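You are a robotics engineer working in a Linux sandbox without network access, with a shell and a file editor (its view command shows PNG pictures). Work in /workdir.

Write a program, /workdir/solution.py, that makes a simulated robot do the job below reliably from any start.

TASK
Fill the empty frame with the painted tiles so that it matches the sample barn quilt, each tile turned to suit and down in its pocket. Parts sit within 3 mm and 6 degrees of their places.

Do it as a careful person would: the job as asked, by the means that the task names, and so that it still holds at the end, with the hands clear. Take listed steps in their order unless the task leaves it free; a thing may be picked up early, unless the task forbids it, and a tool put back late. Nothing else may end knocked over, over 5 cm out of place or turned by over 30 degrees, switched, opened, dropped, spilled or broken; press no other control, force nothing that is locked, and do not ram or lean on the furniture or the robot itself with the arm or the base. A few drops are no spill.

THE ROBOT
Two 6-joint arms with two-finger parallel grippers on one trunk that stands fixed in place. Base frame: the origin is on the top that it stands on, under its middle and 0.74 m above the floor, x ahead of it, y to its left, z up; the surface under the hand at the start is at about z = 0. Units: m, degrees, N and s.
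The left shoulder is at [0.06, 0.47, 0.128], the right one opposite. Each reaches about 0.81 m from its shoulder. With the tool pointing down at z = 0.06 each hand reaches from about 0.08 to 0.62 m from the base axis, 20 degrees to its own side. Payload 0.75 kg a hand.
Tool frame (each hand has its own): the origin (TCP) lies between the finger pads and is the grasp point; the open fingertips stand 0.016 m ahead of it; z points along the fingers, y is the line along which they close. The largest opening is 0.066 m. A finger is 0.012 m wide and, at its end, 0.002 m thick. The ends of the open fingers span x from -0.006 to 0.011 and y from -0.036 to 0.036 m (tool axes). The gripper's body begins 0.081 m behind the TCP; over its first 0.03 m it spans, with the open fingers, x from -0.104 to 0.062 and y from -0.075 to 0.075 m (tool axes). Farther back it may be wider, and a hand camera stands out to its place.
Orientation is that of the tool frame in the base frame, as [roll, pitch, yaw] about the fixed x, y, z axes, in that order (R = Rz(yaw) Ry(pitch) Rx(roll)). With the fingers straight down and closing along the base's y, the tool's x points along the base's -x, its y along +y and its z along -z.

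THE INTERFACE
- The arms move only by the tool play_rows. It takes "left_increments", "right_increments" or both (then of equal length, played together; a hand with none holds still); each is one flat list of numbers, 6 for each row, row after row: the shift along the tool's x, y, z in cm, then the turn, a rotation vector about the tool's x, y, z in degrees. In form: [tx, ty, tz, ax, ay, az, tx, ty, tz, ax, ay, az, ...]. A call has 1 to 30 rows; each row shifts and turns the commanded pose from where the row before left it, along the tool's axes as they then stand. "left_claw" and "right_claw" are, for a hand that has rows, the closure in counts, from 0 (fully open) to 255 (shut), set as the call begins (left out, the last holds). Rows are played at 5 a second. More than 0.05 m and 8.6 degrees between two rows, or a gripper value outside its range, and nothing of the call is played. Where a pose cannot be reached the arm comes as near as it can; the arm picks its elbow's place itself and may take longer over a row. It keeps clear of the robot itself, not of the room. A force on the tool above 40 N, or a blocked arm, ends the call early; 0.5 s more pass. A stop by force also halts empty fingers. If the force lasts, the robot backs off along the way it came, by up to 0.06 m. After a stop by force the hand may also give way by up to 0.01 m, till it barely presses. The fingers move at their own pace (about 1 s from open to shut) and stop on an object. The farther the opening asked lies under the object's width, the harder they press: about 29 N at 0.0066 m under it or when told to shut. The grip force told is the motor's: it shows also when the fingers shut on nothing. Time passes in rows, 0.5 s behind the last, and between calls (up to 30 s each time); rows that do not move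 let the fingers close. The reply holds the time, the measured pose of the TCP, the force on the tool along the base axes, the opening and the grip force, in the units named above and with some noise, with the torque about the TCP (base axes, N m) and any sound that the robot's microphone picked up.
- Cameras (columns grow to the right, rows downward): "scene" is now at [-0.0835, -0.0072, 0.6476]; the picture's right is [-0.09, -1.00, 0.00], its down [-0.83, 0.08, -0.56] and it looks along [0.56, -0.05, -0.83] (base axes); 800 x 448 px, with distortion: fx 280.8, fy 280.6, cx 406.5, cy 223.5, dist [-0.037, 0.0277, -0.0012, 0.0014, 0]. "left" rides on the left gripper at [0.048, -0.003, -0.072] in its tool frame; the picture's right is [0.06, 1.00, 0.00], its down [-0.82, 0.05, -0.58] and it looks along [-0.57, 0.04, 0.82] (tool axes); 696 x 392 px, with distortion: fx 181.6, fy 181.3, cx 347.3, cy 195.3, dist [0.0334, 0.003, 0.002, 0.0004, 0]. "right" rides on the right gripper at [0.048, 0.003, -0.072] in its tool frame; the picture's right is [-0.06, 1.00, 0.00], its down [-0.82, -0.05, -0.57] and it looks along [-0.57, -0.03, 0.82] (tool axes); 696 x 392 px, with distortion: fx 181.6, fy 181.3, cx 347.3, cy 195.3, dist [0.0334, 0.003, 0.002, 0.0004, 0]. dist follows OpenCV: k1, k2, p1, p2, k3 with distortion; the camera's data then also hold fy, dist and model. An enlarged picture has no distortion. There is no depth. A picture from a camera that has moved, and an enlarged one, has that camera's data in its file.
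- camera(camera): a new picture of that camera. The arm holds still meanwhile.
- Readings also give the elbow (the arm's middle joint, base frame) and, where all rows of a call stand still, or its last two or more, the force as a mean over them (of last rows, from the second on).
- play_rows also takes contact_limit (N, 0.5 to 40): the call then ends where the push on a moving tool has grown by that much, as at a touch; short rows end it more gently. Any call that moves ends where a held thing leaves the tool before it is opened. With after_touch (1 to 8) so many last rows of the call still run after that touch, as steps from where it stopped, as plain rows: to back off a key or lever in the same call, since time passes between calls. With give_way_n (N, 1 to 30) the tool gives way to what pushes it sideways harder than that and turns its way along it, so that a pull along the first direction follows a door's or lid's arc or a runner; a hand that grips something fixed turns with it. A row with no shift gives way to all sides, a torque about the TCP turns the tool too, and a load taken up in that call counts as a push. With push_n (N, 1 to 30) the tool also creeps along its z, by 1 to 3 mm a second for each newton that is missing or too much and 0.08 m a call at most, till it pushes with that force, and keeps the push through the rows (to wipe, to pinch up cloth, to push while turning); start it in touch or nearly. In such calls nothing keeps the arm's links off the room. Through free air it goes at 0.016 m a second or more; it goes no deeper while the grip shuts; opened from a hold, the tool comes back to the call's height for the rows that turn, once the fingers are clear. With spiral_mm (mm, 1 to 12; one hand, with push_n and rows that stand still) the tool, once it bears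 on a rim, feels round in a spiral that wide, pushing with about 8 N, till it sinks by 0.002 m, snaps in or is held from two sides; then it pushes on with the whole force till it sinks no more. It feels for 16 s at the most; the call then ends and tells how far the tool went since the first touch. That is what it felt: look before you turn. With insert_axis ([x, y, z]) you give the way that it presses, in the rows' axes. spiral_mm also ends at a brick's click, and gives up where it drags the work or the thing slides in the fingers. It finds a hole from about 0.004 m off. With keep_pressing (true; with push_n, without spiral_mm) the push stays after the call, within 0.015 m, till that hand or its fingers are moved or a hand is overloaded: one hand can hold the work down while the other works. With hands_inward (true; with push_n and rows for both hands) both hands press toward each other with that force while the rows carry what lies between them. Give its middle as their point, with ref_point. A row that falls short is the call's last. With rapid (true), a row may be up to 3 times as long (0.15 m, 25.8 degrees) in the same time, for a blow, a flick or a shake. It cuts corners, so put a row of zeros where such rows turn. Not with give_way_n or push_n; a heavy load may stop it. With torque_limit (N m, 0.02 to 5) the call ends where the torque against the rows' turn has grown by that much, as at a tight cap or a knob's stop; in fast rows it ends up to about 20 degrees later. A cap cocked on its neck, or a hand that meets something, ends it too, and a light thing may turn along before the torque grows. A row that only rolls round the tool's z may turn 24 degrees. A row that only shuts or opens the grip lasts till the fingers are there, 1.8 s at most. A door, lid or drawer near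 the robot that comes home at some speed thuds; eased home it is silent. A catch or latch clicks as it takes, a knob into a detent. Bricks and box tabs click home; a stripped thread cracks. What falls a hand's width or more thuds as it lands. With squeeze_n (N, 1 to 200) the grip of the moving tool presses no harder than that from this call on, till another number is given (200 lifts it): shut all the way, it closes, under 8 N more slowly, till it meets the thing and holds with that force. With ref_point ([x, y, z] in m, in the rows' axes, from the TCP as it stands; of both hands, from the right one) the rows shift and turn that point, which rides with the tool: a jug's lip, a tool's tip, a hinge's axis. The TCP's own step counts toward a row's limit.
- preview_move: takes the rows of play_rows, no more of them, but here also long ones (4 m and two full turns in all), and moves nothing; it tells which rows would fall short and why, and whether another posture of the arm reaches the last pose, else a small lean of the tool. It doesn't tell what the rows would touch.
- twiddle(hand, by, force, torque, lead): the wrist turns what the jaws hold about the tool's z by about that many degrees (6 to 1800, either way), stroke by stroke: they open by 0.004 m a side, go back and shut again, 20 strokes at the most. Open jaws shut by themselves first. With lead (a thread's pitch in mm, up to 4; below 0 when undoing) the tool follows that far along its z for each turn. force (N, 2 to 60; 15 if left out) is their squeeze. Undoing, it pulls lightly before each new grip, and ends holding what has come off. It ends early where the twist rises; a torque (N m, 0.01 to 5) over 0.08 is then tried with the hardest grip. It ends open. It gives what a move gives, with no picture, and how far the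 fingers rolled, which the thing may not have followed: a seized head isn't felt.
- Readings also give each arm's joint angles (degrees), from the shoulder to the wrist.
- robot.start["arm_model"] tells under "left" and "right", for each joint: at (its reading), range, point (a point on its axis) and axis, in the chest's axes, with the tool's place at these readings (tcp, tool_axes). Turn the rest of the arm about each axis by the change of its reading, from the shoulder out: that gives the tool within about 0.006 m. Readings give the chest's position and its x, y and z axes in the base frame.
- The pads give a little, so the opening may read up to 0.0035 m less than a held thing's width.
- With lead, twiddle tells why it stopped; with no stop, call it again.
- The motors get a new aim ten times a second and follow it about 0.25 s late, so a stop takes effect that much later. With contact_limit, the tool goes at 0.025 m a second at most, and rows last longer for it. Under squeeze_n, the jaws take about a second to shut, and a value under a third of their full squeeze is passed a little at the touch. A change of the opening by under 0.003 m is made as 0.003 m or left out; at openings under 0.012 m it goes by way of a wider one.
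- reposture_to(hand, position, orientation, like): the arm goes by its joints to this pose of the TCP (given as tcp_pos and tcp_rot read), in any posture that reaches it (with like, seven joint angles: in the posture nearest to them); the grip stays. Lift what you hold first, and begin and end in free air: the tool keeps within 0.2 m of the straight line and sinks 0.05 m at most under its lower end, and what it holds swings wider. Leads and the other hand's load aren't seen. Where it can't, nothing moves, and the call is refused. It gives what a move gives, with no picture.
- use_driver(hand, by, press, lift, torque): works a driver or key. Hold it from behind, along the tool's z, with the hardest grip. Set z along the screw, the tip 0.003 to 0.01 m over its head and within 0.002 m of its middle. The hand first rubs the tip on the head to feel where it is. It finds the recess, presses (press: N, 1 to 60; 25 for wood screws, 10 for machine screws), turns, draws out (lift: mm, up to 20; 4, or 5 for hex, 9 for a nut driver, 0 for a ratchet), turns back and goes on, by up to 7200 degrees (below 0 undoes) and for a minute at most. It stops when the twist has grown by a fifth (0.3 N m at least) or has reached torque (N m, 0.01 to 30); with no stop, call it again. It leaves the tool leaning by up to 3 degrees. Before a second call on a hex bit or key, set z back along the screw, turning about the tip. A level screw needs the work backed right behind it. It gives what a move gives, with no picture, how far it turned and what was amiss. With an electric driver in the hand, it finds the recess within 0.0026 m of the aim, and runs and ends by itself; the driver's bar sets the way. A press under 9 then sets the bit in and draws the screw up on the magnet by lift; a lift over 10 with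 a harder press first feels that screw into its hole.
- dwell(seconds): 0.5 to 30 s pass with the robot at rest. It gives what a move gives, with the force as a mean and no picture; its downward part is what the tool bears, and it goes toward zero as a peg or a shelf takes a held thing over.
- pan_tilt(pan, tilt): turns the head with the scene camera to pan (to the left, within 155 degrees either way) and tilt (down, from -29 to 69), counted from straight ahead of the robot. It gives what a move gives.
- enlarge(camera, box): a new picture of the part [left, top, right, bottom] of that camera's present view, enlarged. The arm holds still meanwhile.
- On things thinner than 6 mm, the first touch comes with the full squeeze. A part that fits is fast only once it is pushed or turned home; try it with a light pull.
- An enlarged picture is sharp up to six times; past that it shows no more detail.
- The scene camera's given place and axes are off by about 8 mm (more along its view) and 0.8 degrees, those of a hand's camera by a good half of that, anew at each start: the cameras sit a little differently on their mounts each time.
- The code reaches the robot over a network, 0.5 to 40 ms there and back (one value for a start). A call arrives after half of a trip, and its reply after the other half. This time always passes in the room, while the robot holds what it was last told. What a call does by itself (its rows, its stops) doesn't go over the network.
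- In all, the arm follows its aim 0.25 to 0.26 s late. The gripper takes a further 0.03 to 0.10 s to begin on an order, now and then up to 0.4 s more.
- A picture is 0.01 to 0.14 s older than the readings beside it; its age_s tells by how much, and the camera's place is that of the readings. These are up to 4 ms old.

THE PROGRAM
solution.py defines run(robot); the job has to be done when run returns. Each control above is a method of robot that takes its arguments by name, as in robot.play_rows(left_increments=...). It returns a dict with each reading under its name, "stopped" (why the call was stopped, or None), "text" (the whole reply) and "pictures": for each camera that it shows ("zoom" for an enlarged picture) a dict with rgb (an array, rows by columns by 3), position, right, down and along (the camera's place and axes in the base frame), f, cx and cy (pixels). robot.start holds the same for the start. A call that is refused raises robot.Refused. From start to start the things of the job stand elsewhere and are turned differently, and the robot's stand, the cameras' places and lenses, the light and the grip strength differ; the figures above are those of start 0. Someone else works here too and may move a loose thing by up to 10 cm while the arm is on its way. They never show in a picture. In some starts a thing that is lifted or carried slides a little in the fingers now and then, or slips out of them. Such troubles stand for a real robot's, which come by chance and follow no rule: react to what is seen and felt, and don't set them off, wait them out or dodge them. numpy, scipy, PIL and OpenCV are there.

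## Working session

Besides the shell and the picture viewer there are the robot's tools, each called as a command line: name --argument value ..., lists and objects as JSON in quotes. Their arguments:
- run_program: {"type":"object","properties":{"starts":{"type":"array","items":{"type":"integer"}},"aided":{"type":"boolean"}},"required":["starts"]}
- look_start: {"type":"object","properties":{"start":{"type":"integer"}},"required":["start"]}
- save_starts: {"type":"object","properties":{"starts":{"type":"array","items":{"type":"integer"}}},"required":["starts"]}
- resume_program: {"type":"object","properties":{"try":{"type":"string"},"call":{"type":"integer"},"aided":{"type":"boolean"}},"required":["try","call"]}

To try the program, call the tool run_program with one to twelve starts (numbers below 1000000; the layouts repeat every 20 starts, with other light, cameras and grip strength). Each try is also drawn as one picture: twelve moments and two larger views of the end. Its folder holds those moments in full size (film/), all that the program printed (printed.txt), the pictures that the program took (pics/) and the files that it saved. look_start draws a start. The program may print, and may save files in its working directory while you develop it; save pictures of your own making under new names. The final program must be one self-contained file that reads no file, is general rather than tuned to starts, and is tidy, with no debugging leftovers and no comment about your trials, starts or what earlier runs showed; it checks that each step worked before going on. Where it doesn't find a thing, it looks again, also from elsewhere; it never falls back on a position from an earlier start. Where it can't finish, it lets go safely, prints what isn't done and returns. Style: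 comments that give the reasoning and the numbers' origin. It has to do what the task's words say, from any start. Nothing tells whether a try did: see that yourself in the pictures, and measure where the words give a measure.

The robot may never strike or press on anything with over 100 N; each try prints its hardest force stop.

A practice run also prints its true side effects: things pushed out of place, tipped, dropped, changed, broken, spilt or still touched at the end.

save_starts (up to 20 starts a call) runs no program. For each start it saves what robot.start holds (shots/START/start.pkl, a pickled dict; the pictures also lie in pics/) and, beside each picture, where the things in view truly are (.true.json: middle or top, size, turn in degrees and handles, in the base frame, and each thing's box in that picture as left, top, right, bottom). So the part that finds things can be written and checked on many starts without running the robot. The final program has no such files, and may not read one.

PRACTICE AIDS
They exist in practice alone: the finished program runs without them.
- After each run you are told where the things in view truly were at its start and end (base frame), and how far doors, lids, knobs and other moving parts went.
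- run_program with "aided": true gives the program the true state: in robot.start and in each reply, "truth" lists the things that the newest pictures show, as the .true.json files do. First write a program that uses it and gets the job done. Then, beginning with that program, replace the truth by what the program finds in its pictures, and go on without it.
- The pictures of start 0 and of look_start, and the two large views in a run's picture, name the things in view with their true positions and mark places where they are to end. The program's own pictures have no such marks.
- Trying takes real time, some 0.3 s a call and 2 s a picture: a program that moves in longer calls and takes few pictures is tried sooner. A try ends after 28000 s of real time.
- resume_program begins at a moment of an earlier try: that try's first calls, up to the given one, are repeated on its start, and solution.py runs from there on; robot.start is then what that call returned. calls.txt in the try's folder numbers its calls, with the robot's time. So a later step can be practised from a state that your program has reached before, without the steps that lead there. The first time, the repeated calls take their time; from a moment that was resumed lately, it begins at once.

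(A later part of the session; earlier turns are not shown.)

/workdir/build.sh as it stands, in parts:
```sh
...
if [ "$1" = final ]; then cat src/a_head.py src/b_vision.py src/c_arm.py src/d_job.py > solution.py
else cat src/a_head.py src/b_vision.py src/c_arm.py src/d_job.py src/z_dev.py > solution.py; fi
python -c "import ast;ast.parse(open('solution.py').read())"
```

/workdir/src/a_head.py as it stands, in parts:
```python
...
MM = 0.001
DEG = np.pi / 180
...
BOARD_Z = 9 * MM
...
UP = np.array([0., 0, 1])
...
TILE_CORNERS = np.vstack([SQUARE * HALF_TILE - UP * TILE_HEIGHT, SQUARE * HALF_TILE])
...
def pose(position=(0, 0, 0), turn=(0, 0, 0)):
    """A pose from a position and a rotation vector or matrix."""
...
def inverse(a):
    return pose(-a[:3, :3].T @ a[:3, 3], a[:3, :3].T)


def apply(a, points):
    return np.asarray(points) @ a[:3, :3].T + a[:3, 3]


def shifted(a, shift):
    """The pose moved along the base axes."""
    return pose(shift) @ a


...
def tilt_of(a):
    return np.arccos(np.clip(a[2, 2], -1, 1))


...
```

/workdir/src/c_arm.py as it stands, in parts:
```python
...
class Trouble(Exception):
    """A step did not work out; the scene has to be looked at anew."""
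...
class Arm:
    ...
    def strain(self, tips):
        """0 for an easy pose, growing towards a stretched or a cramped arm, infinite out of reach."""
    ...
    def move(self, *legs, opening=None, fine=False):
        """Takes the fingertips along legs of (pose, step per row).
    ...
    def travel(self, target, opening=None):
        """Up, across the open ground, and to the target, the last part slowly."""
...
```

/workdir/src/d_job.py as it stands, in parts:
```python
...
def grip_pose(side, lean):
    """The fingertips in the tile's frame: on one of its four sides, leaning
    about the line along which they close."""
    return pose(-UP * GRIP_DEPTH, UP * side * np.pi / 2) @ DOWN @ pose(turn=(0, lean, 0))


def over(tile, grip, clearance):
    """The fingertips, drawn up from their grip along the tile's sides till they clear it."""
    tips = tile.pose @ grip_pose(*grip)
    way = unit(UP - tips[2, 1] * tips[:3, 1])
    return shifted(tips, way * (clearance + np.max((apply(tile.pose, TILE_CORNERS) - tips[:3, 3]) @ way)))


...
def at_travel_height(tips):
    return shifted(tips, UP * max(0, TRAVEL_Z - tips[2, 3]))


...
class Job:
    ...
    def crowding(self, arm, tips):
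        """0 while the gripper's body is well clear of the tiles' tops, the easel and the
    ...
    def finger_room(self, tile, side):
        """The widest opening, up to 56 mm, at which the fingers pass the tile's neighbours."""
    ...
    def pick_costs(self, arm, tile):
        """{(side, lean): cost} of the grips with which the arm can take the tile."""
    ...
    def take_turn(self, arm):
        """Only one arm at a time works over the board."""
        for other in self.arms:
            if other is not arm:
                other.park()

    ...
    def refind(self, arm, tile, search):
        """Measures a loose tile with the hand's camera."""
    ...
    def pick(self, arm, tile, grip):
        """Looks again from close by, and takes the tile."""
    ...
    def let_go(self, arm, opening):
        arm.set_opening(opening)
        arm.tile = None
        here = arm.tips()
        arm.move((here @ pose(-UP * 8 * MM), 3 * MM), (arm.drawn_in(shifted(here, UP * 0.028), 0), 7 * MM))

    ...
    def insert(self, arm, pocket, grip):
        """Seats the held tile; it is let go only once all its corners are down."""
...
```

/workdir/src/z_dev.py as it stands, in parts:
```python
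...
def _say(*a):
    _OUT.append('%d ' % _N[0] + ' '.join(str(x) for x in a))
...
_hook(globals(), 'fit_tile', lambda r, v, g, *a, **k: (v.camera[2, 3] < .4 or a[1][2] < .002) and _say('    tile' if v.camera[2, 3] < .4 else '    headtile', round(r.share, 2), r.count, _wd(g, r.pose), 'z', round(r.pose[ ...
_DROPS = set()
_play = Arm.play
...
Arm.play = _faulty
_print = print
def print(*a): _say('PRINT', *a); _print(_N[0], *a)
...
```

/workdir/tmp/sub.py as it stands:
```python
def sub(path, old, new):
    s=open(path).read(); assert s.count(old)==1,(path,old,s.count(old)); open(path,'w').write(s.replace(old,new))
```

```bash
cd /workdir && python - <<'E'
import sys,re; sys.path.insert(0,'tmp')
from sub import sub
sub('src/z_dev.py','_DROPS = set()','_DROPS = {7, 12, 16}\n_UPEND = {2, 5, 9}')
sub('src/z_dev.py','_print = print','''_carry = Job.carry
def _upend(s, tile, pocket):
    _FAULT['c'] = _FAULT.get('c', 0) + 1
    _FAULT['due'] = _FAULT.get('due', 0) + (_FAULT['c'] in _UPEND)
    if _FAULT['due'] and tilt_of(tile.pose) < 6 * DEG and pocket and abs(tile.pose[1, 3] - s.frame[1, 3]) > 0.15:
        def stood(grip):
            t = tile.pose @ grip_pose(*grip); u = t @ pose(turn=(0, -73 * DEG, 0))
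            return shifted(u, UP * (BOARD_Z + 2 * MM - apply(u @ inverse(grip_pose(*grip)), TILE_CORNERS)[:, 2].min()))
        ways = [(c + a.strain(stood(g)) + a.strain(at_travel_height(stood(g))) + s.crowding(a, stood(g)) / 5, a, g) for a in s.arms for g, c in s.pick_costs(a, tile).items() if abs(g[1] - 30 * DEG) < 0.01]
        c, a, g = min(ways + [(np.inf, 0, 0)], key=lambda w: w[0])
        if c < 10:
            _FAULT['due'] -= 1
            s.take_turn(a); a.travel(at_travel_height(over(tile, g, 24 * MM)), s.finger_room(tile, g[0])); s.refind(a, tile, True)
            s.pick(a, tile, g); u = stood(g)
            a.travel(shifted(u, UP * 0.012)); a.move((u, 3 * MM), fine=True); s.let_go(a, 0.056)
            _say('UPENDED', tile.kind, (u[:3, 3] / MM).round())
            raise Trouble('injected upending')
    return _carry(s, tile, pocket)
Job.carry = _upend
_print = print''')
E
./build.sh; cat tmp/plan.py | head -30
```

```text
"""Offline planning on the saved starts: handovers, leans, reaches, elbow."""
import sys,json,pickle,cv2,numpy as np,collections; sys.path.insert(0,'tmp')
from replay import load
m=load('solution.py'); D=m.DEG
class R: pass
tot=collections.Counter()
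for s in map(int,sys.argv[1:]):
    r=R(); r.start=pickle.load(open(f'shots/{s}/start.pkl','rb')); j=m.Job(r)
    p=dict(r.start['pictures']['scene']); c=json.load(open(f'shots/{s}/pics/000_scene.json'))
    K=np.array([[c['f'],0,c['cx']],[0,c['fy'],c['cy']],[0,0,1]]); p['rgb']=cv2.undistort(p['rgb'],K,np.array(c['dist']))
    v=m.View(p,m.camera_pose(p)); j.frame=m.spot_frame(v,m.pose((0.31,0,m.FLOOR_Z)),(0.09,0.14),np.arange(-24,25,3)*D)
    j.sample=m.pose((j.frame[0,3]+0.31,j.frame[1,3],0.13))@m.pose(turn=(0,-72*D,0))
    j.pattern=pickle.load(open('tmp/pattern.pkl','rb'))
    for t in json.load(open(f'shots/{s}/pics/000_scene.true.json'))['things']:
        j.loose.append(m.Tile(t['name'].split()[0],m.pose(np.add(t['centre'],(0,0,0.009)),m.UP*(t['yaw']+180)*D)))
    o=[]
    while len(j.seated)<16 and len(o)<40:
        try: pocket,tile=j.plan()
        except m.Trouble as e: o.append(str(e)); break
        c,arm,grip,direct=j.best_way(j.pick_options(tile),j.place_options(pocket))
        tips=tile.pose@m.grip_pose(*grip); e=arm.elbow_out(m.at_travel_height(tips))
        txt='%s%d'%(arm.side[0],round(grip[1]/D))+(' E%d'%(e*1e3) if e>0.1 else '')+(' P%d'%(arm.reach(tips)*1e3) if arm.reach(tips)>0.56 else '')
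        if direct:
            t=j.entry(arm,pocket,j.frame,0.002,0)@m.grip_pose(*grip); txt+=' R%d'%(arm.reach(t)*1e3) if arm.reach(t)>0.54 else ''
            j.loose.remove(tile); tile.pose=j.seat(pocket); j.seated[pocket]=tile; tot['lean%d'%abs(round(grip[1]/D))]+=1; tot['R%d'%(arm.reach(t)*100)]+=arm.reach(t)>0.53
        else:
            txt+=' H'; tot['H']+=1
            tile.pose=m.pose((j.frame[0,3]-0.172,0,0.018))@m.DOWN@m.inverse(m.grip_pose(grip[0],0)); tile.pose[2,3]=0.018
        o.append(txt)
    print(s,(j.frame[:2,3]*1e3).round(),round(m.yaw_of(j.frame)/D),'|'.join(o))
```

run_program --starts '[57,58,59,60,61,62,63,64,65,66,67,68]'

```text
start 57: the program ran to its end; ended at 1437 s after 672 calls; force stops 0; side effects: none; picture: runs/016_start57/film.png
truly, at the start (base frame, m): pink and yellow tile middle [0.52, 0.234, 0.016], turned 0.0 degrees; pink and yellow tile middle [0.207, 0.064, 0.018], turned 176.0 degrees; pink and yellow tile middle [0.508, -0.357, 0.018], turned -133.0 degrees; pink and yellow tile middle [0.184, 0.187, 0.016], turned 56.0 degrees; teal and cream tile middle [0.377, 0.334, 0.016], turned -40.0 degrees; teal and cream tile middle [0.336, 0.1, 0.018], turned -90.0 degrees; teal and cream tile middle [0.278, -0.404, 0.018], turned 114.0 degrees; teal and cream tile middle [0.364, -0.352, 0.018], turned -11.0 degrees; blue and cream tile middle [0.487, -0.115, 0.018], turned -86.0 degrees; blue and cream tile middle [0.415, 0.257, 0.018], turned -67.0 degrees; blue and cream tile middle [0.202, -0.225, 0.018], turned -141.0 degrees; blue and cream tile middle [0.46, 0.014, 0.018], turned 145.0 degrees; red and cream tile middle [0.266, 0.232, 0.018], turned 163.0 degrees; red and cream tile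 middle [0.473, -0.186, 0.018], turned -151.0 degrees; red and cream tile middle [0.516, -0.284, 0.017], turned -74.0 degrees; red and cream tile middle [0.379, -0.214, 0.018], turned -98.0 degrees
truly, at the end (base frame, m): pink and yellow tile middle [0.293, -0.091, 0.024], turned -91.0 degrees; pink and yellow tile middle [0.336, -0.048, 0.024], turned 90.0 degrees; pink and yellow tile middle [0.336, -0.092, 0.024], turned -1.0 degrees; pink and yellow tile middle [0.293, -0.047, 0.024], turned -91.0 degrees; teal and cream tile middle [0.337, -0.004, 0.024], turned 89.0 degrees; teal and cream tile middle [0.249, -0.047, 0.024], turned 179.0 degrees; teal and cream tile middle [0.38, -0.092, 0.024], turned -1.0 degrees; teal and cream tile middle [0.291, -0.135, 0.024], turned -91.0 degrees; blue and cream tile middle [0.381, -0.048, 0.024], turned -91.0 degrees; blue and cream tile middle [0.248, -0.09, 0.024], turned 89.0 degrees; blue and cream tile middle [0.336, -0.136, 0.024], turned 179.0 degrees; blue and cream tile middle [0.293, -0.004, 0.024], turned -1.0 degrees; red and cream tile middle [0.381, -0.005, 0.024], turned 179.0 degrees; red and cream tile middle [0.247, -0.134, 0.024], turned -1.0 degrees; red and cream tile middle [0.249, -0.002, 0.024], turned -91.0 degrees; red and cream tile middle [0.379, -0.137, 0.024], turned 89.0 degrees
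109 Looking again: injected upending
217 Looking again: injected upending
247 Looking again: injected drop
318 Looking again: injected upending
335 Looking again: the tile has shifted too far in the fingers
402 Looking again: injected drop
500 Looking again: injected drop
672 The quilt is complete.
calls 672 real 4231 cpu 132 INSERT 20 TRY 22 SETDOWN 8 INSPECT 2 survey 11

start 58: the program ran to its end; ended at 1633 s after 775 calls; force stops 0; side effects: none; picture: runs/016_start58/film.png
truly, at the start (base frame, m): pink and yellow tile middle [0.414, 0.287, 0.018], turned -120.0 degrees; pink and yellow tile middle [0.204, 0.201, 0.018], turned 29.0 degrees; pink and yellow tile middle [0.415, -0.371, 0.018], turned 73.0 degrees; pink and yellow tile middle [0.482, 0.064, 0.018], turned 33.0 degrees; teal and cream tile middle [0.3, 0.433, 0.016], turned -100.0 degrees; teal and cream tile middle [0.483, 0.238, 0.018], turned 69.0 degrees; teal and cream tile middle [0.423, -0.243, 0.018], turned -145.0 degrees; teal and cream tile middle [0.355, -0.15, 0.018], turned -113.0 degrees; blue and cream tile middle [0.5, -0.295, 0.018], turned 116.0 degrees; blue and cream tile middle [0.495, 0.318, 0.018], turned -100.0 degrees; blue and cream tile middle [0.22, -0.311, 0.018], turned -103.0 degrees; blue and cream tile middle [0.212, 0.3, 0.018], turned 91.0 degrees; red and cream tile middle [0.392, 0.201, 0.018], turned 105.0 degrees; red and cream tile middle [0.177, -0.221, 0.015], turned -121.0 degrees; red and cream tile middle [0.262, -0.209, 0.018], turned -66.0 degrees; red and cream tile middle [0.334, -0.31, 0.018], turned -31.0 degrees
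truly, at the end (base frame, m): pink and yellow tile middle [0.292, 0.013, 0.024], turned -91.0 degrees; pink and yellow tile middle [0.337, 0.056, 0.024], turned 89.0 degrees; pink and yellow tile middle [0.336, 0.012, 0.024], turned -1.0 degrees; pink and yellow tile middle [0.293, 0.056, 0.024], turned 180.0 degrees; teal and cream tile middle [0.38, 0.012, 0.024], turned 0.0 degrees; teal and cream tile middle [0.337, 0.1, 0.024], turned 89.0 degrees; teal and cream tile middle [0.249, 0.057, 0.024], turned 179.0 degrees; teal and cream tile middle [0.291, -0.031, 0.024], turned -91.0 degrees; blue and cream tile middle [0.248, 0.013, 0.024], turned 89.0 degrees; blue and cream tile middle [0.293, 0.1, 0.024], turned -1.0 degrees; blue and cream tile middle [0.336, -0.032, 0.024], turned 179.0 degrees; blue and cream tile middle [0.381, 0.055, 0.024], turned -91.0 degrees; red and cream tile middle [0.249, 0.101, 0.024], turned -91.0 degrees; red and cream tile middle [0.38, -0.032, 0.024], turned 89.0 degrees; red and cream tile middle [0.248, -0.032, 0.024], turned 0.0 degrees; red and cream tile middle [0.381, 0.099, 0.024], turned 179.0 degrees
40 Looking again: the red tile is not where it was
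57 Looking again: injected upending
128 Looking again: injected upending
181 Looking again: injected upending
284 Looking again: injected drop
332 Looking again: the tile does not go into its pocket
415 Looking again: injected drop
462 Looking again: the tile does not go into its pocket
546 Looking again: the tile does not go into its pocket
570 Looking again: injected drop
775 The quilt is complete.
calls 775 real 4840 cpu 161 INSERT 22 TRY 35 SETDOWN 8 INSPECT 6 survey 13

start 59: the program ran to its end; ended at 1229 s after 583 calls; force stops 0; side effects: none; picture: runs/016_start59/film.png
truly, at the start (base frame, m): pink and yellow tile middle [0.282, 0.272, 0.018], turned 38.0 degrees; pink and yellow tile middle [0.211, 0.158, 0.018], turned 7.0 degrees; pink and yellow tile middle [0.441, -0.441, 0.018], turned -118.0 degrees; pink and yellow tile middle [0.486, -0.152, 0.018], turned -28.0 degrees; teal and cream tile middle [0.315, 0.115, 0.018], turned -161.0 degrees; teal and cream tile middle [0.476, 0.028, 0.018], turned 5.0 degrees; teal and cream tile middle [0.495, -0.22, 0.018], turned -96.0 degrees; teal and cream tile middle [0.196, -0.34, 0.018], turned -50.0 degrees; blue and cream tile middle [0.204, -0.229, 0.018], turned 116.0 degrees; blue and cream tile middle [0.187, 0.233, 0.017], turned 162.0 degrees; blue and cream tile middle [0.381, -0.328, 0.018], turned -59.0 degrees; blue and cream tile middle [0.185, 0.078, 0.016], turned -179.0 degrees; red and cream tile middle [0.478, 0.172, 0.018], turned 59.0 degrees; red and cream tile middle [0.49, -0.319, 0.018], turned 106.0 degrees; red and cream tile middle [0.221, -0.417, 0.018], turned 89.0 degrees; red and cream tile middle [0.422, -0.239, 0.018], turned -177.0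 degrees
truly, at the end (base frame, m): pink and yellow tile middle [0.338, -0.05, 0.024], turned 90.0 degrees; pink and yellow tile middle [0.295, -0.05, 0.024], turned 180.0 degrees; pink and yellow tile middle [0.339, -0.094, 0.024], turned 0.0 degrees; pink and yellow tile middle [0.295, -0.094, 0.024], turned 0.0 degrees; teal and cream tile middle [0.251, -0.05, 0.024], turned 180.0 degrees; teal and cream tile middle [0.339, -0.007, 0.024], turned 90.0 degrees; teal and cream tile middle [0.383, -0.095, 0.024], turned 0.0 degrees; teal and cream tile middle [0.294, -0.138, 0.024], turned -90.0 degrees; blue and cream tile middle [0.25, -0.093, 0.024], turned 90.0 degrees; blue and cream tile middle [0.295, -0.006, 0.024], turned 0.0 degrees; blue and cream tile middle [0.383, -0.051, 0.024], turned -90.0 degrees; blue and cream tile middle [0.338, -0.138, 0.024], turned 180.0 degrees; red and cream tile middle [0.251, -0.006, 0.024], turned 0.0 degrees; red and cream tile middle [0.251, -0.138, 0.024], turned 0.0 degrees; red and cream tile middle [0.382, -0.139, 0.024], turned 90.0 degrees; red and cream tile middle [0.383, -0.007, 0.024], turned 180.0 degrees
64 Looking again: injected upending
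154 Looking again: injected upending
205 Looking again: injected upending
235 Looking again: injected drop
358 Looking again: the tile does not go into its pocket
382 Looking again: injected drop
484 Looking again: injected drop
583 The quilt is complete.
calls 583 real 3662 cpu 125 INSERT 20 TRY 20 SETDOWN 7 INSPECT 0 survey 11

start 60: the program ran to its end; ended at 1383 s after 654 calls; force stops 0; side effects: none; picture: runs/016_start60/film.png
truly, at the start (base frame, m): pink and yellow tile middle [0.281, 0.244, 0.018], turned -145.0 degrees; pink and yellow tile middle [0.524, 0.286, 0.015], turned 60.0 degrees; pink and yellow tile middle [0.493, -0.071, 0.018], turned 133.0 degrees; pink and yellow tile middle [0.22, 0.109, 0.018], turned 107.0 degrees; teal and cream tile middle [0.367, 0.231, 0.018], turned -87.0 degrees; teal and cream tile middle [0.412, 0.072, 0.018], turned -69.0 degrees; teal and cream tile middle [0.213, -0.309, 0.018], turned 128.0 degrees; teal and cream tile middle [0.363, -0.338, 0.018], turned -42.0 degrees; blue and cream tile middle [0.519, -0.325, 0.016], turned 172.0 degrees; blue and cream tile middle [0.502, 0.095, 0.018], turned -73.0 degrees; blue and cream tile middle [0.326, -0.215, 0.018], turned -95.0 degrees; blue and cream tile middle [0.295, 0.127, 0.018], turned -24.0 degrees; red and cream tile middle [0.45, 0.331, 0.017], turned -163.0 degrees; red and cream tile middle [0.479, -0.425, 0.018], turned -176.0 degrees; red and cream tile middle [0.181, -0.225, 0.015], turned -119.0 degrees; red and cream tile middle [0.454, -0.144, 0.018], turned 0.0 degrees
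truly, at the end (base frame, m): pink and yellow tile middle [0.292, -0.052, 0.024], turned 180.0 degrees; pink and yellow tile middle [0.336, -0.095, 0.024], turned 0.0 degrees; pink and yellow tile middle [0.292, -0.095, 0.024], turned -90.0 degrees; pink and yellow tile middle [0.335, -0.052, 0.024], turned 180.0 degrees; teal and cream tile middle [0.248, -0.051, 0.024], turned 180.0 degrees; teal and cream tile middle [0.335, -0.007, 0.024], turned 90.0 degrees; teal and cream tile middle [0.379, -0.096, 0.024], turned 0.0 degrees; teal and cream tile middle [0.291, -0.139, 0.024], turned -90.0 degrees; blue and cream tile middle [0.38, -0.052, 0.024], turned -90.0 degrees; blue and cream tile middle [0.247, -0.095, 0.024], turned 90.0 degrees; blue and cream tile middle [0.335, -0.14, 0.024], turned 180.0 degrees; blue and cream tile middle [0.292, -0.008, 0.024], turned 0.0 degrees; red and cream tile middle [0.248, -0.007, 0.024], turned -90.0 degrees; red and cream tile middle [0.379, -0.008, 0.024], turned 180.0 degrees; red and cream tile middle [0.379, -0.14, 0.024], turned 90.0 degrees; red and cream tile middle [0.247, -0.139, 0.024], turned 0.0 degrees
86 Looking again: injected upending
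154 Looking again: injected upending
190 Looking again: injected upending
250 Looking again: the tile does not go into its pocket
304 Looking again: injected drop
450 Looking again: injected drop
534 Looking again: injected drop
654 The quilt is complete.
calls 654 real 4148 cpu 137 INSERT 20 TRY 25 SETDOWN 7 INSPECT 1 survey 10

start 61: the program ran to its end; ended at 1478 s after 688 calls; force stops 0; side effects: none; picture: runs/016_start61/film.png
truly, at the start (base frame, m): pink and yellow tile middle [0.473, 0.168, 0.018], turned 172.0 degrees; pink and yellow tile middle [0.32, 0.362, 0.018], turned -89.0 degrees; pink and yellow tile middle [0.455, -0.117, 0.018], turned -43.0 degrees; pink and yellow tile middle [0.476, 0.075, 0.018], turned 160.0 degrees; teal and cream tile middle [0.483, 0.385, 0.018], turned -92.0 degrees; teal and cream tile middle [0.487, 0.28, 0.018], turned -176.0 degrees; teal and cream tile middle [0.485, -0.306, 0.018], turned 170.0 degrees; teal and cream tile middle [0.344, -0.166, 0.018], turned 119.0 degrees; blue and cream tile middle [0.244, -0.296, 0.018], turned -134.0 degrees; blue and cream tile middle [0.223, 0.199, 0.018], turned 73.0 degrees; blue and cream tile middle [0.453, -0.219, 0.018], turned 161.0 degrees; blue and cream tile middle [0.329, 0.431, 0.017], turned -118.0 degrees; red and cream tile middle [0.257, 0.333, 0.018], turned 91.0 degrees; red and cream tile middle [0.369, -0.356, 0.018], turned -105.0 degrees; red and cream tile middle [0.243, -0.165, 0.018], turned 29.0 degrees; red and cream tile middle [0.502, -0.379, 0.017], turned 61.0 degrees
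truly, at the end (base frame, m): pink and yellow tile middle [0.338, 0.0, 0.024], turned 0.0 degrees; pink and yellow tile middle [0.294, 0.0, 0.024], turned -90.0 degrees; pink and yellow tile middle [0.294, 0.044, 0.024], turned 180.0 degrees; pink and yellow tile middle [0.338, 0.043, 0.024], turned 90.0 degrees; teal and cream tile middle [0.338, 0.088, 0.024], turned 90.0 degrees; teal and cream tile middle [0.25, 0.043, 0.024], turned 180.0 degrees; teal and cream tile middle [0.294, -0.044, 0.024], turned -90.0 degrees; teal and cream tile middle [0.382, -0.001, 0.024], turned 0.0 degrees; blue and cream tile middle [0.25, 0.0, 0.024], turned 90.0 degrees; blue and cream tile middle [0.294, 0.087, 0.024], turned 90.0 degrees; blue and cream tile middle [0.338, -0.044, 0.024], turned -180.0 degrees; blue and cream tile middle [0.382, 0.043, 0.024], turned -90.0 degrees; red and cream tile middle [0.382, 0.088, 0.024], turned 180.0 degrees; red and cream tile middle [0.25, 0.088, 0.024], turned 0.0 degrees; red and cream tile middle [0.382, -0.044, 0.024], turned 90.0 degrees; red and cream tile middle [0.25, -0.045, 0.024], turned 0.0 degrees
64 Looking again: injected upending
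122 Looking again: injected upending
150 Looking again: the teal tile is not where it was
209 Looking again: injected drop
293 Looking again: injected upending
397 Looking again: injected drop
472 Looking again: the tile does not go into its pocket
545 Looking again: injected drop
611 Looking again: the blue tile is not where it was
619 Looking again: the blue tile is not where it was
688 The quilt is complete.
calls 688 real 4366 cpu 154 INSERT 20 TRY 23 SETDOWN 6 INSPECT 1 survey 14

start 62: the program ran to its end; ended at 1624 s after 776 calls; force stops 0; side effects: none; picture: runs/016_start62/film.png
truly, at the start (base frame, m): pink and yellow tile middle [0.433, 0.322, 0.018], turned -76.0 degrees; pink and yellow tile middle [0.497, 0.275, 0.018], turned -116.0 degrees; pink and yellow tile middle [0.203, -0.335, 0.018], turned 86.0 degrees; pink and yellow tile middle [0.44, 0.074, 0.018], turned -62.0 degrees; teal and cream tile middle [0.375, 0.177, 0.018], turned 85.0 degrees; teal and cream tile middle [0.453, 0.177, 0.018], turned -19.0 degrees; teal and cream tile middle [0.41, -0.243, 0.018], turned 147.0 degrees; teal and cream tile middle [0.331, -0.438, 0.018], turned 47.0 degrees; blue and cream tile middle [0.355, -0.358, 0.018], turned 41.0 degrees; blue and cream tile middle [0.258, 0.257, 0.018], turned 65.0 degrees; blue and cream tile middle [0.47, -0.466, 0.018], turned -50.0 degrees; blue and cream tile middle [0.244, 0.117, 0.018], turned 61.0 degrees; red and cream tile middle [0.523, 0.157, 0.015], turned 155.0 degrees; red and cream tile middle [0.336, -0.224, 0.018], turned 106.0 degrees; red and cream tile middle [0.473, -0.138, 0.018], turned 81.0 degrees; red and cream tile middle [0.466, -0.314, 0.018], turned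 -174.0 degrees
truly, at the end (base frame, m): pink and yellow tile middle [0.338, -0.092, 0.024], turned 0.0 degrees; pink and yellow tile middle [0.338, -0.049, 0.024], turned 89.0 degrees; pink and yellow tile middle [0.293, -0.049, 0.024], turned -91.0 degrees; pink and yellow tile middle [0.294, -0.092, 0.024], turned 0.0 degrees; teal and cream tile middle [0.338, -0.005, 0.024], turned 89.0 degrees; teal and cream tile middle [0.249, -0.048, 0.024], turned 179.0 degrees; teal and cream tile middle [0.292, -0.137, 0.024], turned -91.0 degrees; teal and cream tile middle [0.381, -0.093, 0.024], turned 89.0 degrees; blue and cream tile middle [0.337, -0.136, 0.024], turned 179.0 degrees; blue and cream tile middle [0.294, -0.004, 0.024], turned -1.0 degrees; blue and cream tile middle [0.382, -0.05, 0.024], turned -91.0 degrees; blue and cream tile middle [0.25, -0.091, 0.024], turned 89.0 degrees; red and cream tile middle [0.382, -0.005, 0.024], turned 179.0 degrees; red and cream tile middle [0.25, -0.004, 0.024], turned -90.0 degrees; red and cream tile middle [0.381, -0.137, 0.024], turned 89.0 degrees; red and cream tile middle [0.249, -0.136, 0.024], turned 0.0 degrees
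65 Looking again: injected upending
115 Looking again: injected upending
183 Looking again: injected upending
267 Looking again: injected drop
331 Looking again: the tile does not go into its pocket
429 Looking again: the tile does not go into its pocket
452 Looking again: injected drop
465 Looking again: the blue tile is not where it was
533 Looking again: the tile does not go into its pocket
574 Looking again: injected drop
721 Looking again: the tile does not go into its pocket
776 The quilt is complete.
calls 776 real 4938 cpu 156 INSERT 23 TRY 34 SETDOWN 9 INSPECT 0 survey 14

start 63: the program ran to its end; ended at 1319 s after 617 calls; force stops 0; side effects: none; picture: runs/016_start63/film.png
truly, at the start (base frame, m): pink and yellow tile middle [0.443, 0.206, 0.018], turned -78.0 degrees; pink and yellow tile middle [0.498, -0.006, 0.018], turned 15.0 degrees; pink and yellow tile middle [0.468, -0.194, 0.018], turned 167.0 degrees; pink and yellow tile middle [0.377, 0.183, 0.018], turned 172.0 degrees; teal and cream tile middle [0.353, 0.341, 0.015], turned 36.0 degrees; teal and cream tile middle [0.27, 0.169, 0.018], turned -162.0 degrees; teal and cream tile middle [0.196, -0.299, 0.018], turned -51.0 degrees; teal and cream tile middle [0.37, -0.307, 0.018], turned 13.0 degrees; blue and cream tile middle [0.375, -0.231, 0.018], turned -96.0 degrees; blue and cream tile middle [0.177, 0.173, 0.014], turned 99.0 degrees; blue and cream tile middle [0.5, -0.462, 0.018], turned 152.0 degrees; blue and cream tile middle [0.31, 0.065, 0.018], turned 96.0 degrees; red and cream tile middle [0.426, 0.333, 0.016], turned -118.0 degrees; red and cream tile middle [0.309, -0.218, 0.018], turned 135.0 degrees; red and cream tile middle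 [0.516, -0.274, 0.017], turned 157.0 degrees; red and cream tile middle [0.511, -0.358, 0.018], turned 42.0 degrees
truly, at the end (base frame, m): pink and yellow tile middle [0.296, -0.096, 0.024], turned 0.0 degrees; pink and yellow tile middle [0.295, -0.052, 0.024], turned -180.0 degrees; pink and yellow tile middle [0.339, -0.052, 0.024], turned 90.0 degrees; pink and yellow tile middle [0.339, -0.096, 0.024], turned 0.0 degrees; teal and cream tile middle [0.339, -0.008, 0.024], turned 90.0 degrees; teal and cream tile middle [0.251, -0.053, 0.024], turned -180.0 degrees; teal and cream tile middle [0.296, -0.14, 0.024], turned -90.0 degrees; teal and cream tile middle [0.383, -0.096, 0.024], turned 0.0 degrees; blue and cream tile middle [0.339, -0.14, 0.024], turned -180.0 degrees; blue and cream tile middle [0.251, -0.097, 0.024], turned 90.0 degrees; blue and cream tile middle [0.383, -0.052, 0.024], turned -90.0 degrees; blue and cream tile middle [0.295, -0.008, 0.024], turned 0.0 degrees; red and cream tile middle [0.251, -0.008, 0.024], turned -90.0 degrees; red and cream tile middle [0.383, -0.14, 0.024], turned 90.0 degrees; red and cream tile middle [0.382, -0.008, 0.024], turned -180.0 degrees; red and cream tile middle [0.251, -0.14, 0.024], turned -1.0 degrees
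65 Looking again: injected upending
119 Looking again: injected upending
202 Looking again: the tile does not go into its pocket
227 Looking again: injected drop
368 Looking again: injected upending
385 Looking again: injected drop
429 Looking again: the pink tile is not where it was
439 Looking again: the pink tile is not where it was
506 Looking again: injected drop
571 Looking again: the red tile is not where it was
617 The quilt is complete.
calls 617 real 3887 cpu 154 INSERT 20 TRY 20 SETDOWN 7 INSPECT 0 survey 14

start 64: the program ran to its end; ended at 1195 s after 563 calls; force stops 0; side effects: none; picture: runs/016_start64/film.png
truly, at the start (base frame, m): pink and yellow tile middle [0.27, 0.359, 0.018], turned 141.0 degrees; pink and yellow tile middle [0.3, 0.278, 0.018], turned 130.0 degrees; pink and yellow tile middle [0.307, -0.282, 0.018], turned -142.0 degrees; pink and yellow tile middle [0.459, 0.123, 0.018], turned -81.0 degrees; teal and cream tile middle [0.469, 0.326, 0.018], turned 134.0 degrees; teal and cream tile middle [0.385, 0.336, 0.018], turned 59.0 degrees; teal and cream tile middle [0.497, -0.388, 0.018], turned -113.0 degrees; teal and cream tile middle [0.443, -0.307, 0.018], turned -98.0 degrees; blue and cream tile middle [0.461, -0.114, 0.018], turned -125.0 degrees; blue and cream tile middle [0.507, 0.239, 0.018], turned 142.0 degrees; blue and cream tile middle [0.331, -0.203, 0.018], turned 173.0 degrees; blue and cream tile middle [0.222, 0.171, 0.018], turned 86.0 degrees; red and cream tile middle [0.479, 0.033, 0.018], turned 32.0 degrees; red and cream tile middle [0.21, -0.192, 0.018], turned 133.0 degrees; red and cream tile middle [0.413, -0.38, 0.018], turned 108.0 degrees; red and cream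 tile middle [0.233, -0.363, 0.018], turned 140.0 degrees
truly, at the end (base frame, m): pink and yellow tile middle [0.294, -0.045, 0.024], turned -1.0 degrees; pink and yellow tile middle [0.337, -0.001, 0.024], turned 90.0 degrees; pink and yellow tile middle [0.338, -0.045, 0.024], turned 0.0 degrees; pink and yellow tile middle [0.294, 0.0, 0.024], turned 180.0 degrees; teal and cream tile middle [0.249, 0.0, 0.024], turned 180.0 degrees; teal and cream tile middle [0.338, 0.043, 0.024], turned 90.0 degrees; teal and cream tile middle [0.382, -0.045, 0.024], turned 0.0 degrees; teal and cream tile middle [0.293, -0.089, 0.024], turned -90.0 degrees; blue and cream tile middle [0.382, -0.002, 0.024], turned -90.0 degrees; blue and cream tile middle [0.294, 0.044, 0.024], turned 0.0 degrees; blue and cream tile middle [0.25, -0.044, 0.024], turned 90.0 degrees; blue and cream tile middle [0.337, -0.089, 0.024], turned 180.0 degrees; red and cream tile middle [0.382, 0.042, 0.024], turned 180.0 degrees; red and cream tile middle [0.25, 0.044, 0.024], turned -90.0 degrees; red and cream tile middle [0.249, -0.088, 0.024], turned -1.0 degrees; red and cream tile middle [0.381, -0.089, 0.024], turned 90.0 degrees
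99 Looking again: injected upending
150 Looking again: injected upending
204 Looking again: injected upending
238 Looking again: injected drop
396 Looking again: injected drop
489 Looking again: injected drop
563 The quilt is complete.
calls 563 real 3505 cpu 99 INSERT 18 TRY 16 SETDOWN 6 INSPECT 1 survey 9

start 65: the program ran to its end; ended at 1952 s after 967 calls; force stops 0; side effects: none; picture: runs/016_start65/film.png
truly, at the start (base frame, m): pink and yellow tile middle [0.334, 0.321, 0.018], turned 1.0 degrees; pink and yellow tile middle [0.474, 0.137, 0.018], turned -173.0 degrees; pink and yellow tile middle [0.18, -0.177, 0.015], turned 62.0 degrees; pink and yellow tile middle [0.408, 0.38, 0.018], turned 33.0 degrees; teal and cream tile middle [0.182, 0.211, 0.016], turned -37.0 degrees; teal and cream tile middle [0.258, 0.204, 0.018], turned 56.0 degrees; teal and cream tile middle [0.328, -0.368, 0.018], turned 161.0 degrees; teal and cream tile middle [0.307, -0.234, 0.018], turned -83.0 degrees; blue and cream tile middle [0.475, 0.075, 0.018], turned -101.0 degrees; blue and cream tile middle [0.354, 0.183, 0.018], turned -107.0 degrees; blue and cream tile middle [0.371, -0.17, 0.018], turned 30.0 degrees; blue and cream tile middle [0.177, 0.315, 0.015], turned -38.0 degrees; red and cream tile middle [0.508, 0.286, 0.018], turned 46.0 degrees; red and cream tile middle [0.442, -0.203, 0.018], turned 58.0 degrees; red and cream tile middle [0.185, -0.314, 0.016], turned -82.0 degrees; red and cream tile middle [0.263, -0.341, 0.018], turned -19.0 degrees
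truly, at the end (base frame, m): pink and yellow tile middle [0.294, 0.044, 0.024], turned -180.0 degrees; pink and yellow tile middle [0.339, 0.001, 0.024], turned 0.0 degrees; pink and yellow tile middle [0.295, 0.001, 0.024], turned -90.0 degrees; pink and yellow tile middle [0.338, 0.045, 0.024], turned 90.0 degrees; teal and cream tile middle [0.337, 0.089, 0.024], turned 90.0 degrees; teal and cream tile middle [0.382, 0.001, 0.024], turned 0.0 degrees; teal and cream tile middle [0.328, -0.366, 0.029], turned 161.0 degrees; teal and cream tile middle [0.295, -0.043, 0.024], turned -90.0 degrees; blue and cream tile middle [0.382, 0.045, 0.024], turned -90.0 degrees; blue and cream tile middle [0.294, 0.089, 0.024], turned 0.0 degrees; blue and cream tile middle [0.339, -0.043, 0.024], turned -180.0 degrees; blue and cream tile middle [0.25, 0.001, 0.024], turned 90.0 degrees; red and cream tile middle [0.381, 0.089, 0.024], turned -180.0 degrees; red and cream tile middle [0.383, -0.043, 0.024], turned 90.0 degrees; red and cream tile middle [0.25, 0.088, 0.024], turned -90.0 degrees; red and cream tile middle [0.25, -0.044, 0.024], turned 0.0 degrees
84 Looking again: injected upending
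147 Looking again: injected upending
248 Looking again: injected drop
369 Looking again: injected upending
486 Looking again: injected drop
676 Looking again: injected drop
746 Looking again: no tile in reach for the empty pockets
779 Looking again: no tile in reach for the empty pockets
810 Looking again: no tile in reach for the empty pockets
841 Looking again: no tile in reach for the empty pockets
872 Looking again: no tile in reach for the empty pockets
903 Looking again: no tile in reach for the empty pockets
934 Looking again: no tile in reach for the empty pockets
965 Looking again: no tile in reach for the empty pockets
967 Not done: pockets (row, column) [(3, 1)].
calls 967 real 5284 cpu 202 INSERT 18 TRY 17 SETDOWN 6 INSPECT 1 survey 16

start 66: the program ran to its end; ended at 1621 s after 752 calls; force stops 0; side effects: none; picture: runs/016_start66/film.png
truly, at the start (base frame, m): pink and yellow tile middle [0.467, 0.037, 0.018], turned 174.0 degrees; pink and yellow tile middle [0.326, 0.333, 0.016], turned 35.0 degrees; pink and yellow tile middle [0.493, -0.035, 0.018], turned -13.0 degrees; pink and yellow tile middle [0.51, 0.336, 0.015], turned 128.0 degrees; teal and cream tile middle [0.196, 0.088, 0.018], turned 98.0 degrees; teal and cream tile middle [0.317, 0.239, 0.018], turned 145.0 degrees; teal and cream tile middle [0.327, -0.243, 0.018], turned 165.0 degrees; teal and cream tile middle [0.285, -0.353, 0.018], turned 78.0 degrees; blue and cream tile middle [0.187, -0.239, 0.017], turned -68.0 degrees; blue and cream tile middle [0.391, 0.178, 0.018], turned 172.0 degrees; blue and cream tile middle [0.489, -0.35, 0.018], turned -77.0 degrees; blue and cream tile middle [0.394, 0.3, 0.018], turned -32.0 degrees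; red and cream tile middle [0.489, 0.152, 0.018], turned 52.0 degrees; red and cream tile middle [0.499, -0.249, 0.018], turned 16.0 degrees; red and cream tile middle [0.456, -0.119, 0.018], turned 94.0 degrees; red and cream tile middle [0.489, -0.416, 0.018], turned 143.0 degrees
truly, at the end (base frame, m): pink and yellow tile middle [0.338, -0.091, 0.024], turned 0.0 degrees; pink and yellow tile middle [0.294, -0.048, 0.024], turned 180.0 degrees; pink and yellow tile middle [0.295, -0.091, 0.024], turned -90.0 degrees; pink and yellow tile middle [0.338, -0.048, 0.024], turned 89.0 degrees; teal and cream tile middle [0.338, -0.004, 0.024], turned 90.0 degrees; teal and cream tile middle [0.295, -0.135, 0.024], turned 0.0 degrees; teal and cream tile middle [0.382, -0.091, 0.024], turned 0.0 degrees; teal and cream tile middle [0.251, -0.047, 0.024], turned 180.0 degrees; blue and cream tile middle [0.338, -0.135, 0.024], turned 180.0 degrees; blue and cream tile middle [0.25, -0.091, 0.024], turned 90.0 degrees; blue and cream tile middle [0.382, -0.048, 0.024], turned -90.0 degrees; blue and cream tile middle [0.295, -0.004, 0.024], turned 0.0 degrees; red and cream tile middle [0.25, -0.003, 0.024], turned -90.0 degrees; red and cream tile middle [0.25, -0.136, 0.024], turned 0.0 degrees; red and cream tile middle [0.382, -0.004, 0.024], turned 180.0 degrees; red and cream tile middle [0.382, -0.136, 0.024], turned 90.0 degrees
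38 Looking again: the red tile is not where it was
73 Looking again: injected upending
121 Looking again: injected upending
177 Looking again: the tile has shifted too far in the fingers
221 Looking again: injected upending
266 Looking again: injected drop
437 Looking again: injected drop
479 Looking again: the right arm stopped: stopped in row 9 (right hand): the held thing left the tool; the commanded pose is now the measured one
549 Looking again: injected drop
597 Looking again: the tile does not go into its pocket
696 Looking again: the tile does not go into its pocket
752 The quilt is complete.
calls 752 real 4839 cpu 185 INSERT 22 TRY 28 SETDOWN 9 INSPECT 3 survey 14

start 67: the program ran to its end; ended at 2579 s after 1138 calls; force stops 0; side effects: none; picture: runs/016_start67/film.png
truly, at the start (base frame, m): pink and yellow tile middle [0.354, 0.178, 0.018], turned -130.0 degrees; pink and yellow tile middle [0.499, 0.297, 0.018], turned 33.0 degrees; pink and yellow tile middle [0.372, -0.317, 0.018], turned 115.0 degrees; pink and yellow tile middle [0.296, 0.316, 0.018], turned -162.0 degrees; teal and cream tile middle [0.444, 0.082, 0.018], turned 116.0 degrees; teal and cream tile middle [0.482, -0.036, 0.018], turned 70.0 degrees; teal and cream tile middle [0.262, -0.434, 0.018], turned 4.0 degrees; teal and cream tile middle [0.434, -0.225, 0.018], turned -92.0 degrees; blue and cream tile middle [0.331, -0.405, 0.018], turned 87.0 degrees; blue and cream tile middle [0.225, 0.272, 0.018], turned 123.0 degrees; blue and cream tile middle [0.207, -0.221, 0.018], turned 122.0 degrees; blue and cream tile middle [0.416, 0.281, 0.018], turned 143.0 degrees; red and cream tile middle [0.494, -0.195, 0.018], turned -165.0 degrees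; red and cream tile middle [0.457, -0.449, 0.018], turned -26.0 degrees; red and cream tile middle [0.204, -0.388, 0.018], turned 76.0 degrees; red and cream tile middle [0.48, -0.327, 0.018], turned -85.0 degrees
truly, at the end (base frame, m): pink and yellow tile middle [0.294, -0.049, 0.024], turned 180.0 degrees; pink and yellow tile middle [0.338, -0.05, 0.024], turned 90.0 degrees; pink and yellow tile middle [0.337, -0.093, 0.024], turned 90.0 degrees; pink and yellow tile middle [0.291, 0.317, 0.029], turned -27.0 degrees; teal and cream tile middle [0.337, -0.006, 0.024], turned 90.0 degrees; teal and cream tile middle [0.249, -0.049, 0.024], turned 180.0 degrees; teal and cream tile middle [0.293, -0.137, 0.024], turned -90.0 degrees; teal and cream tile middle [0.381, -0.094, 0.024], turned 0.0 degrees; blue and cream tile middle [0.381, -0.05, 0.024], turned -90.0 degrees; blue and cream tile middle [0.293, -0.005, 0.024], turned 0.0 degrees; blue and cream tile middle [0.337, -0.138, 0.024], turned 180.0 degrees; blue and cream tile middle [0.249, -0.093, 0.024], turned 90.0 degrees; red and cream tile middle [0.382, -0.006, 0.024], turned 180.0 degrees; red and cream tile middle [0.249, -0.137, 0.024], turned 0.0 degrees; red and cream tile middle [0.249, -0.005, 0.024], turned -90.0 degrees; red and cream tile middle [0.381, -0.138, 0.024], turned 90.0 degrees
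80 Looking again: injected upending
146 Looking again: injected upending
239 Looking again: injected upending
315 Looking again: the tile does not go into its pocket
365 Looking again: injected drop
485 Looking again: injected drop
571 Looking again: the teal tile is not where it was
695 Looking again: injected drop
843 Looking again: the tile does not go into its pocket
917 Looking again: no tile in reach for the empty pockets
950 Looking again: no tile in reach for the empty pockets
981 Looking again: no tile in reach for the empty pockets
1012 Looking again: no tile in reach for the empty pockets
1043 Looking again: no tile in reach for the empty pockets
1074 Looking again: no tile in reach for the empty pockets
1105 Looking again: no tile in reach for the empty pockets
1136 Looking again: no tile in reach for the empty pockets
1138 Not done: pockets (row, column) [(2, 2)].
calls 1138 real 7220 cpu 524 INSERT 20 TRY 23 SETDOWN 6 INSPECT 4 survey 19

start 68: the program ran to its end; ended at 1377 s after 639 calls; force stops 0; side effects: none; picture: runs/016_start68/film.png
truly, at the start (base frame, m): pink and yellow tile middle [0.437, 0.336, 0.015], turned 173.0 degrees; pink and yellow tile middle [0.176, 0.146, 0.015], turned -68.0 degrees; pink and yellow tile middle [0.344, -0.426, 0.018], turned 178.0 degrees; pink and yellow tile middle [0.49, 0.116, 0.018], turned -11.0 degrees; teal and cream tile middle [0.264, 0.2, 0.018], turned 111.0 degrees; teal and cream tile middle [0.509, 0.269, 0.018], turned -112.0 degrees; teal and cream tile middle [0.225, -0.317, 0.018], turned -119.0 degrees; teal and cream tile middle [0.33, -0.235, 0.018], turned -131.0 degrees; blue and cream tile middle [0.479, -0.124, 0.018], turned 171.0 degrees; blue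 and cream tile middle [0.36, 0.083, 0.018], turned -11.0 degrees; blue and cream tile middle [0.468, -0.001, 0.018], turned 71.0 degrees; blue and cream tile middle [0.323, 0.337, 0.015], turned 1.0 degrees; red and cream tile middle [0.286, 0.132, 0.018], turned 82.0 degrees; red and cream tile middle [0.499, -0.445, 0.018], turned 39.0 degrees; red and cream tile middle [0.3, -0.32, 0.018], turned 3.0 degrees; red and cream tile middle [0.282, -0.452, 0.018], turned 168.0 degrees
truly, at the end (base frame, m): pink and yellow tile middle [0.293, -0.099, 0.024], turned -90.0 degrees; pink and yellow tile middle [0.294, -0.055, 0.024], turned -90.0 degrees; pink and yellow tile middle [0.338, -0.099, 0.024], turned 0.0 degrees; pink and yellow tile middle [0.337, -0.055, 0.024], turned 90.0 degrees; teal and cream tile middle [0.249, -0.054, 0.024], turned 180.0 degrees; teal and cream tile middle [0.293, -0.143, 0.024], turned -90.0 degrees; teal and cream tile middle [0.337, -0.011, 0.024], turned 90.0 degrees; teal and cream tile middle [0.381, -0.099, 0.024], turned 0.0 degrees; blue and cream tile middle [0.382, -0.055, 0.024], turned -90.0 degrees; blue and cream tile middle [0.294, -0.011, 0.024], turned 0.0 degrees; blue and cream tile middle [0.337, -0.143, 0.024], turned 180.0 degrees; blue and cream tile middle [0.25, -0.098, 0.024], turned 90.0 degrees; red and cream tile middle [0.249, -0.01, 0.024], turned -90.0 degrees; red and cream tile middle [0.249, -0.142, 0.024], turned 0.0 degrees; red and cream tile middle [0.381, -0.011, 0.024], turned 180.0 degrees; red and cream tile middle [0.381, -0.143, 0.024], turned 90.0 degrees
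101 Looking again: the tile does not go into its pocket
147 Looking again: injected upending
219 Looking again: injected upending
237 Looking again: injected upending
275 Looking again: injected drop
425 Looking again: injected drop
538 Looking again: injected drop
639 The quilt is complete.
calls 639 real 4067 cpu 112 INSERT 20 TRY 23 SETDOWN 8 INSPECT 0 survey 9
```

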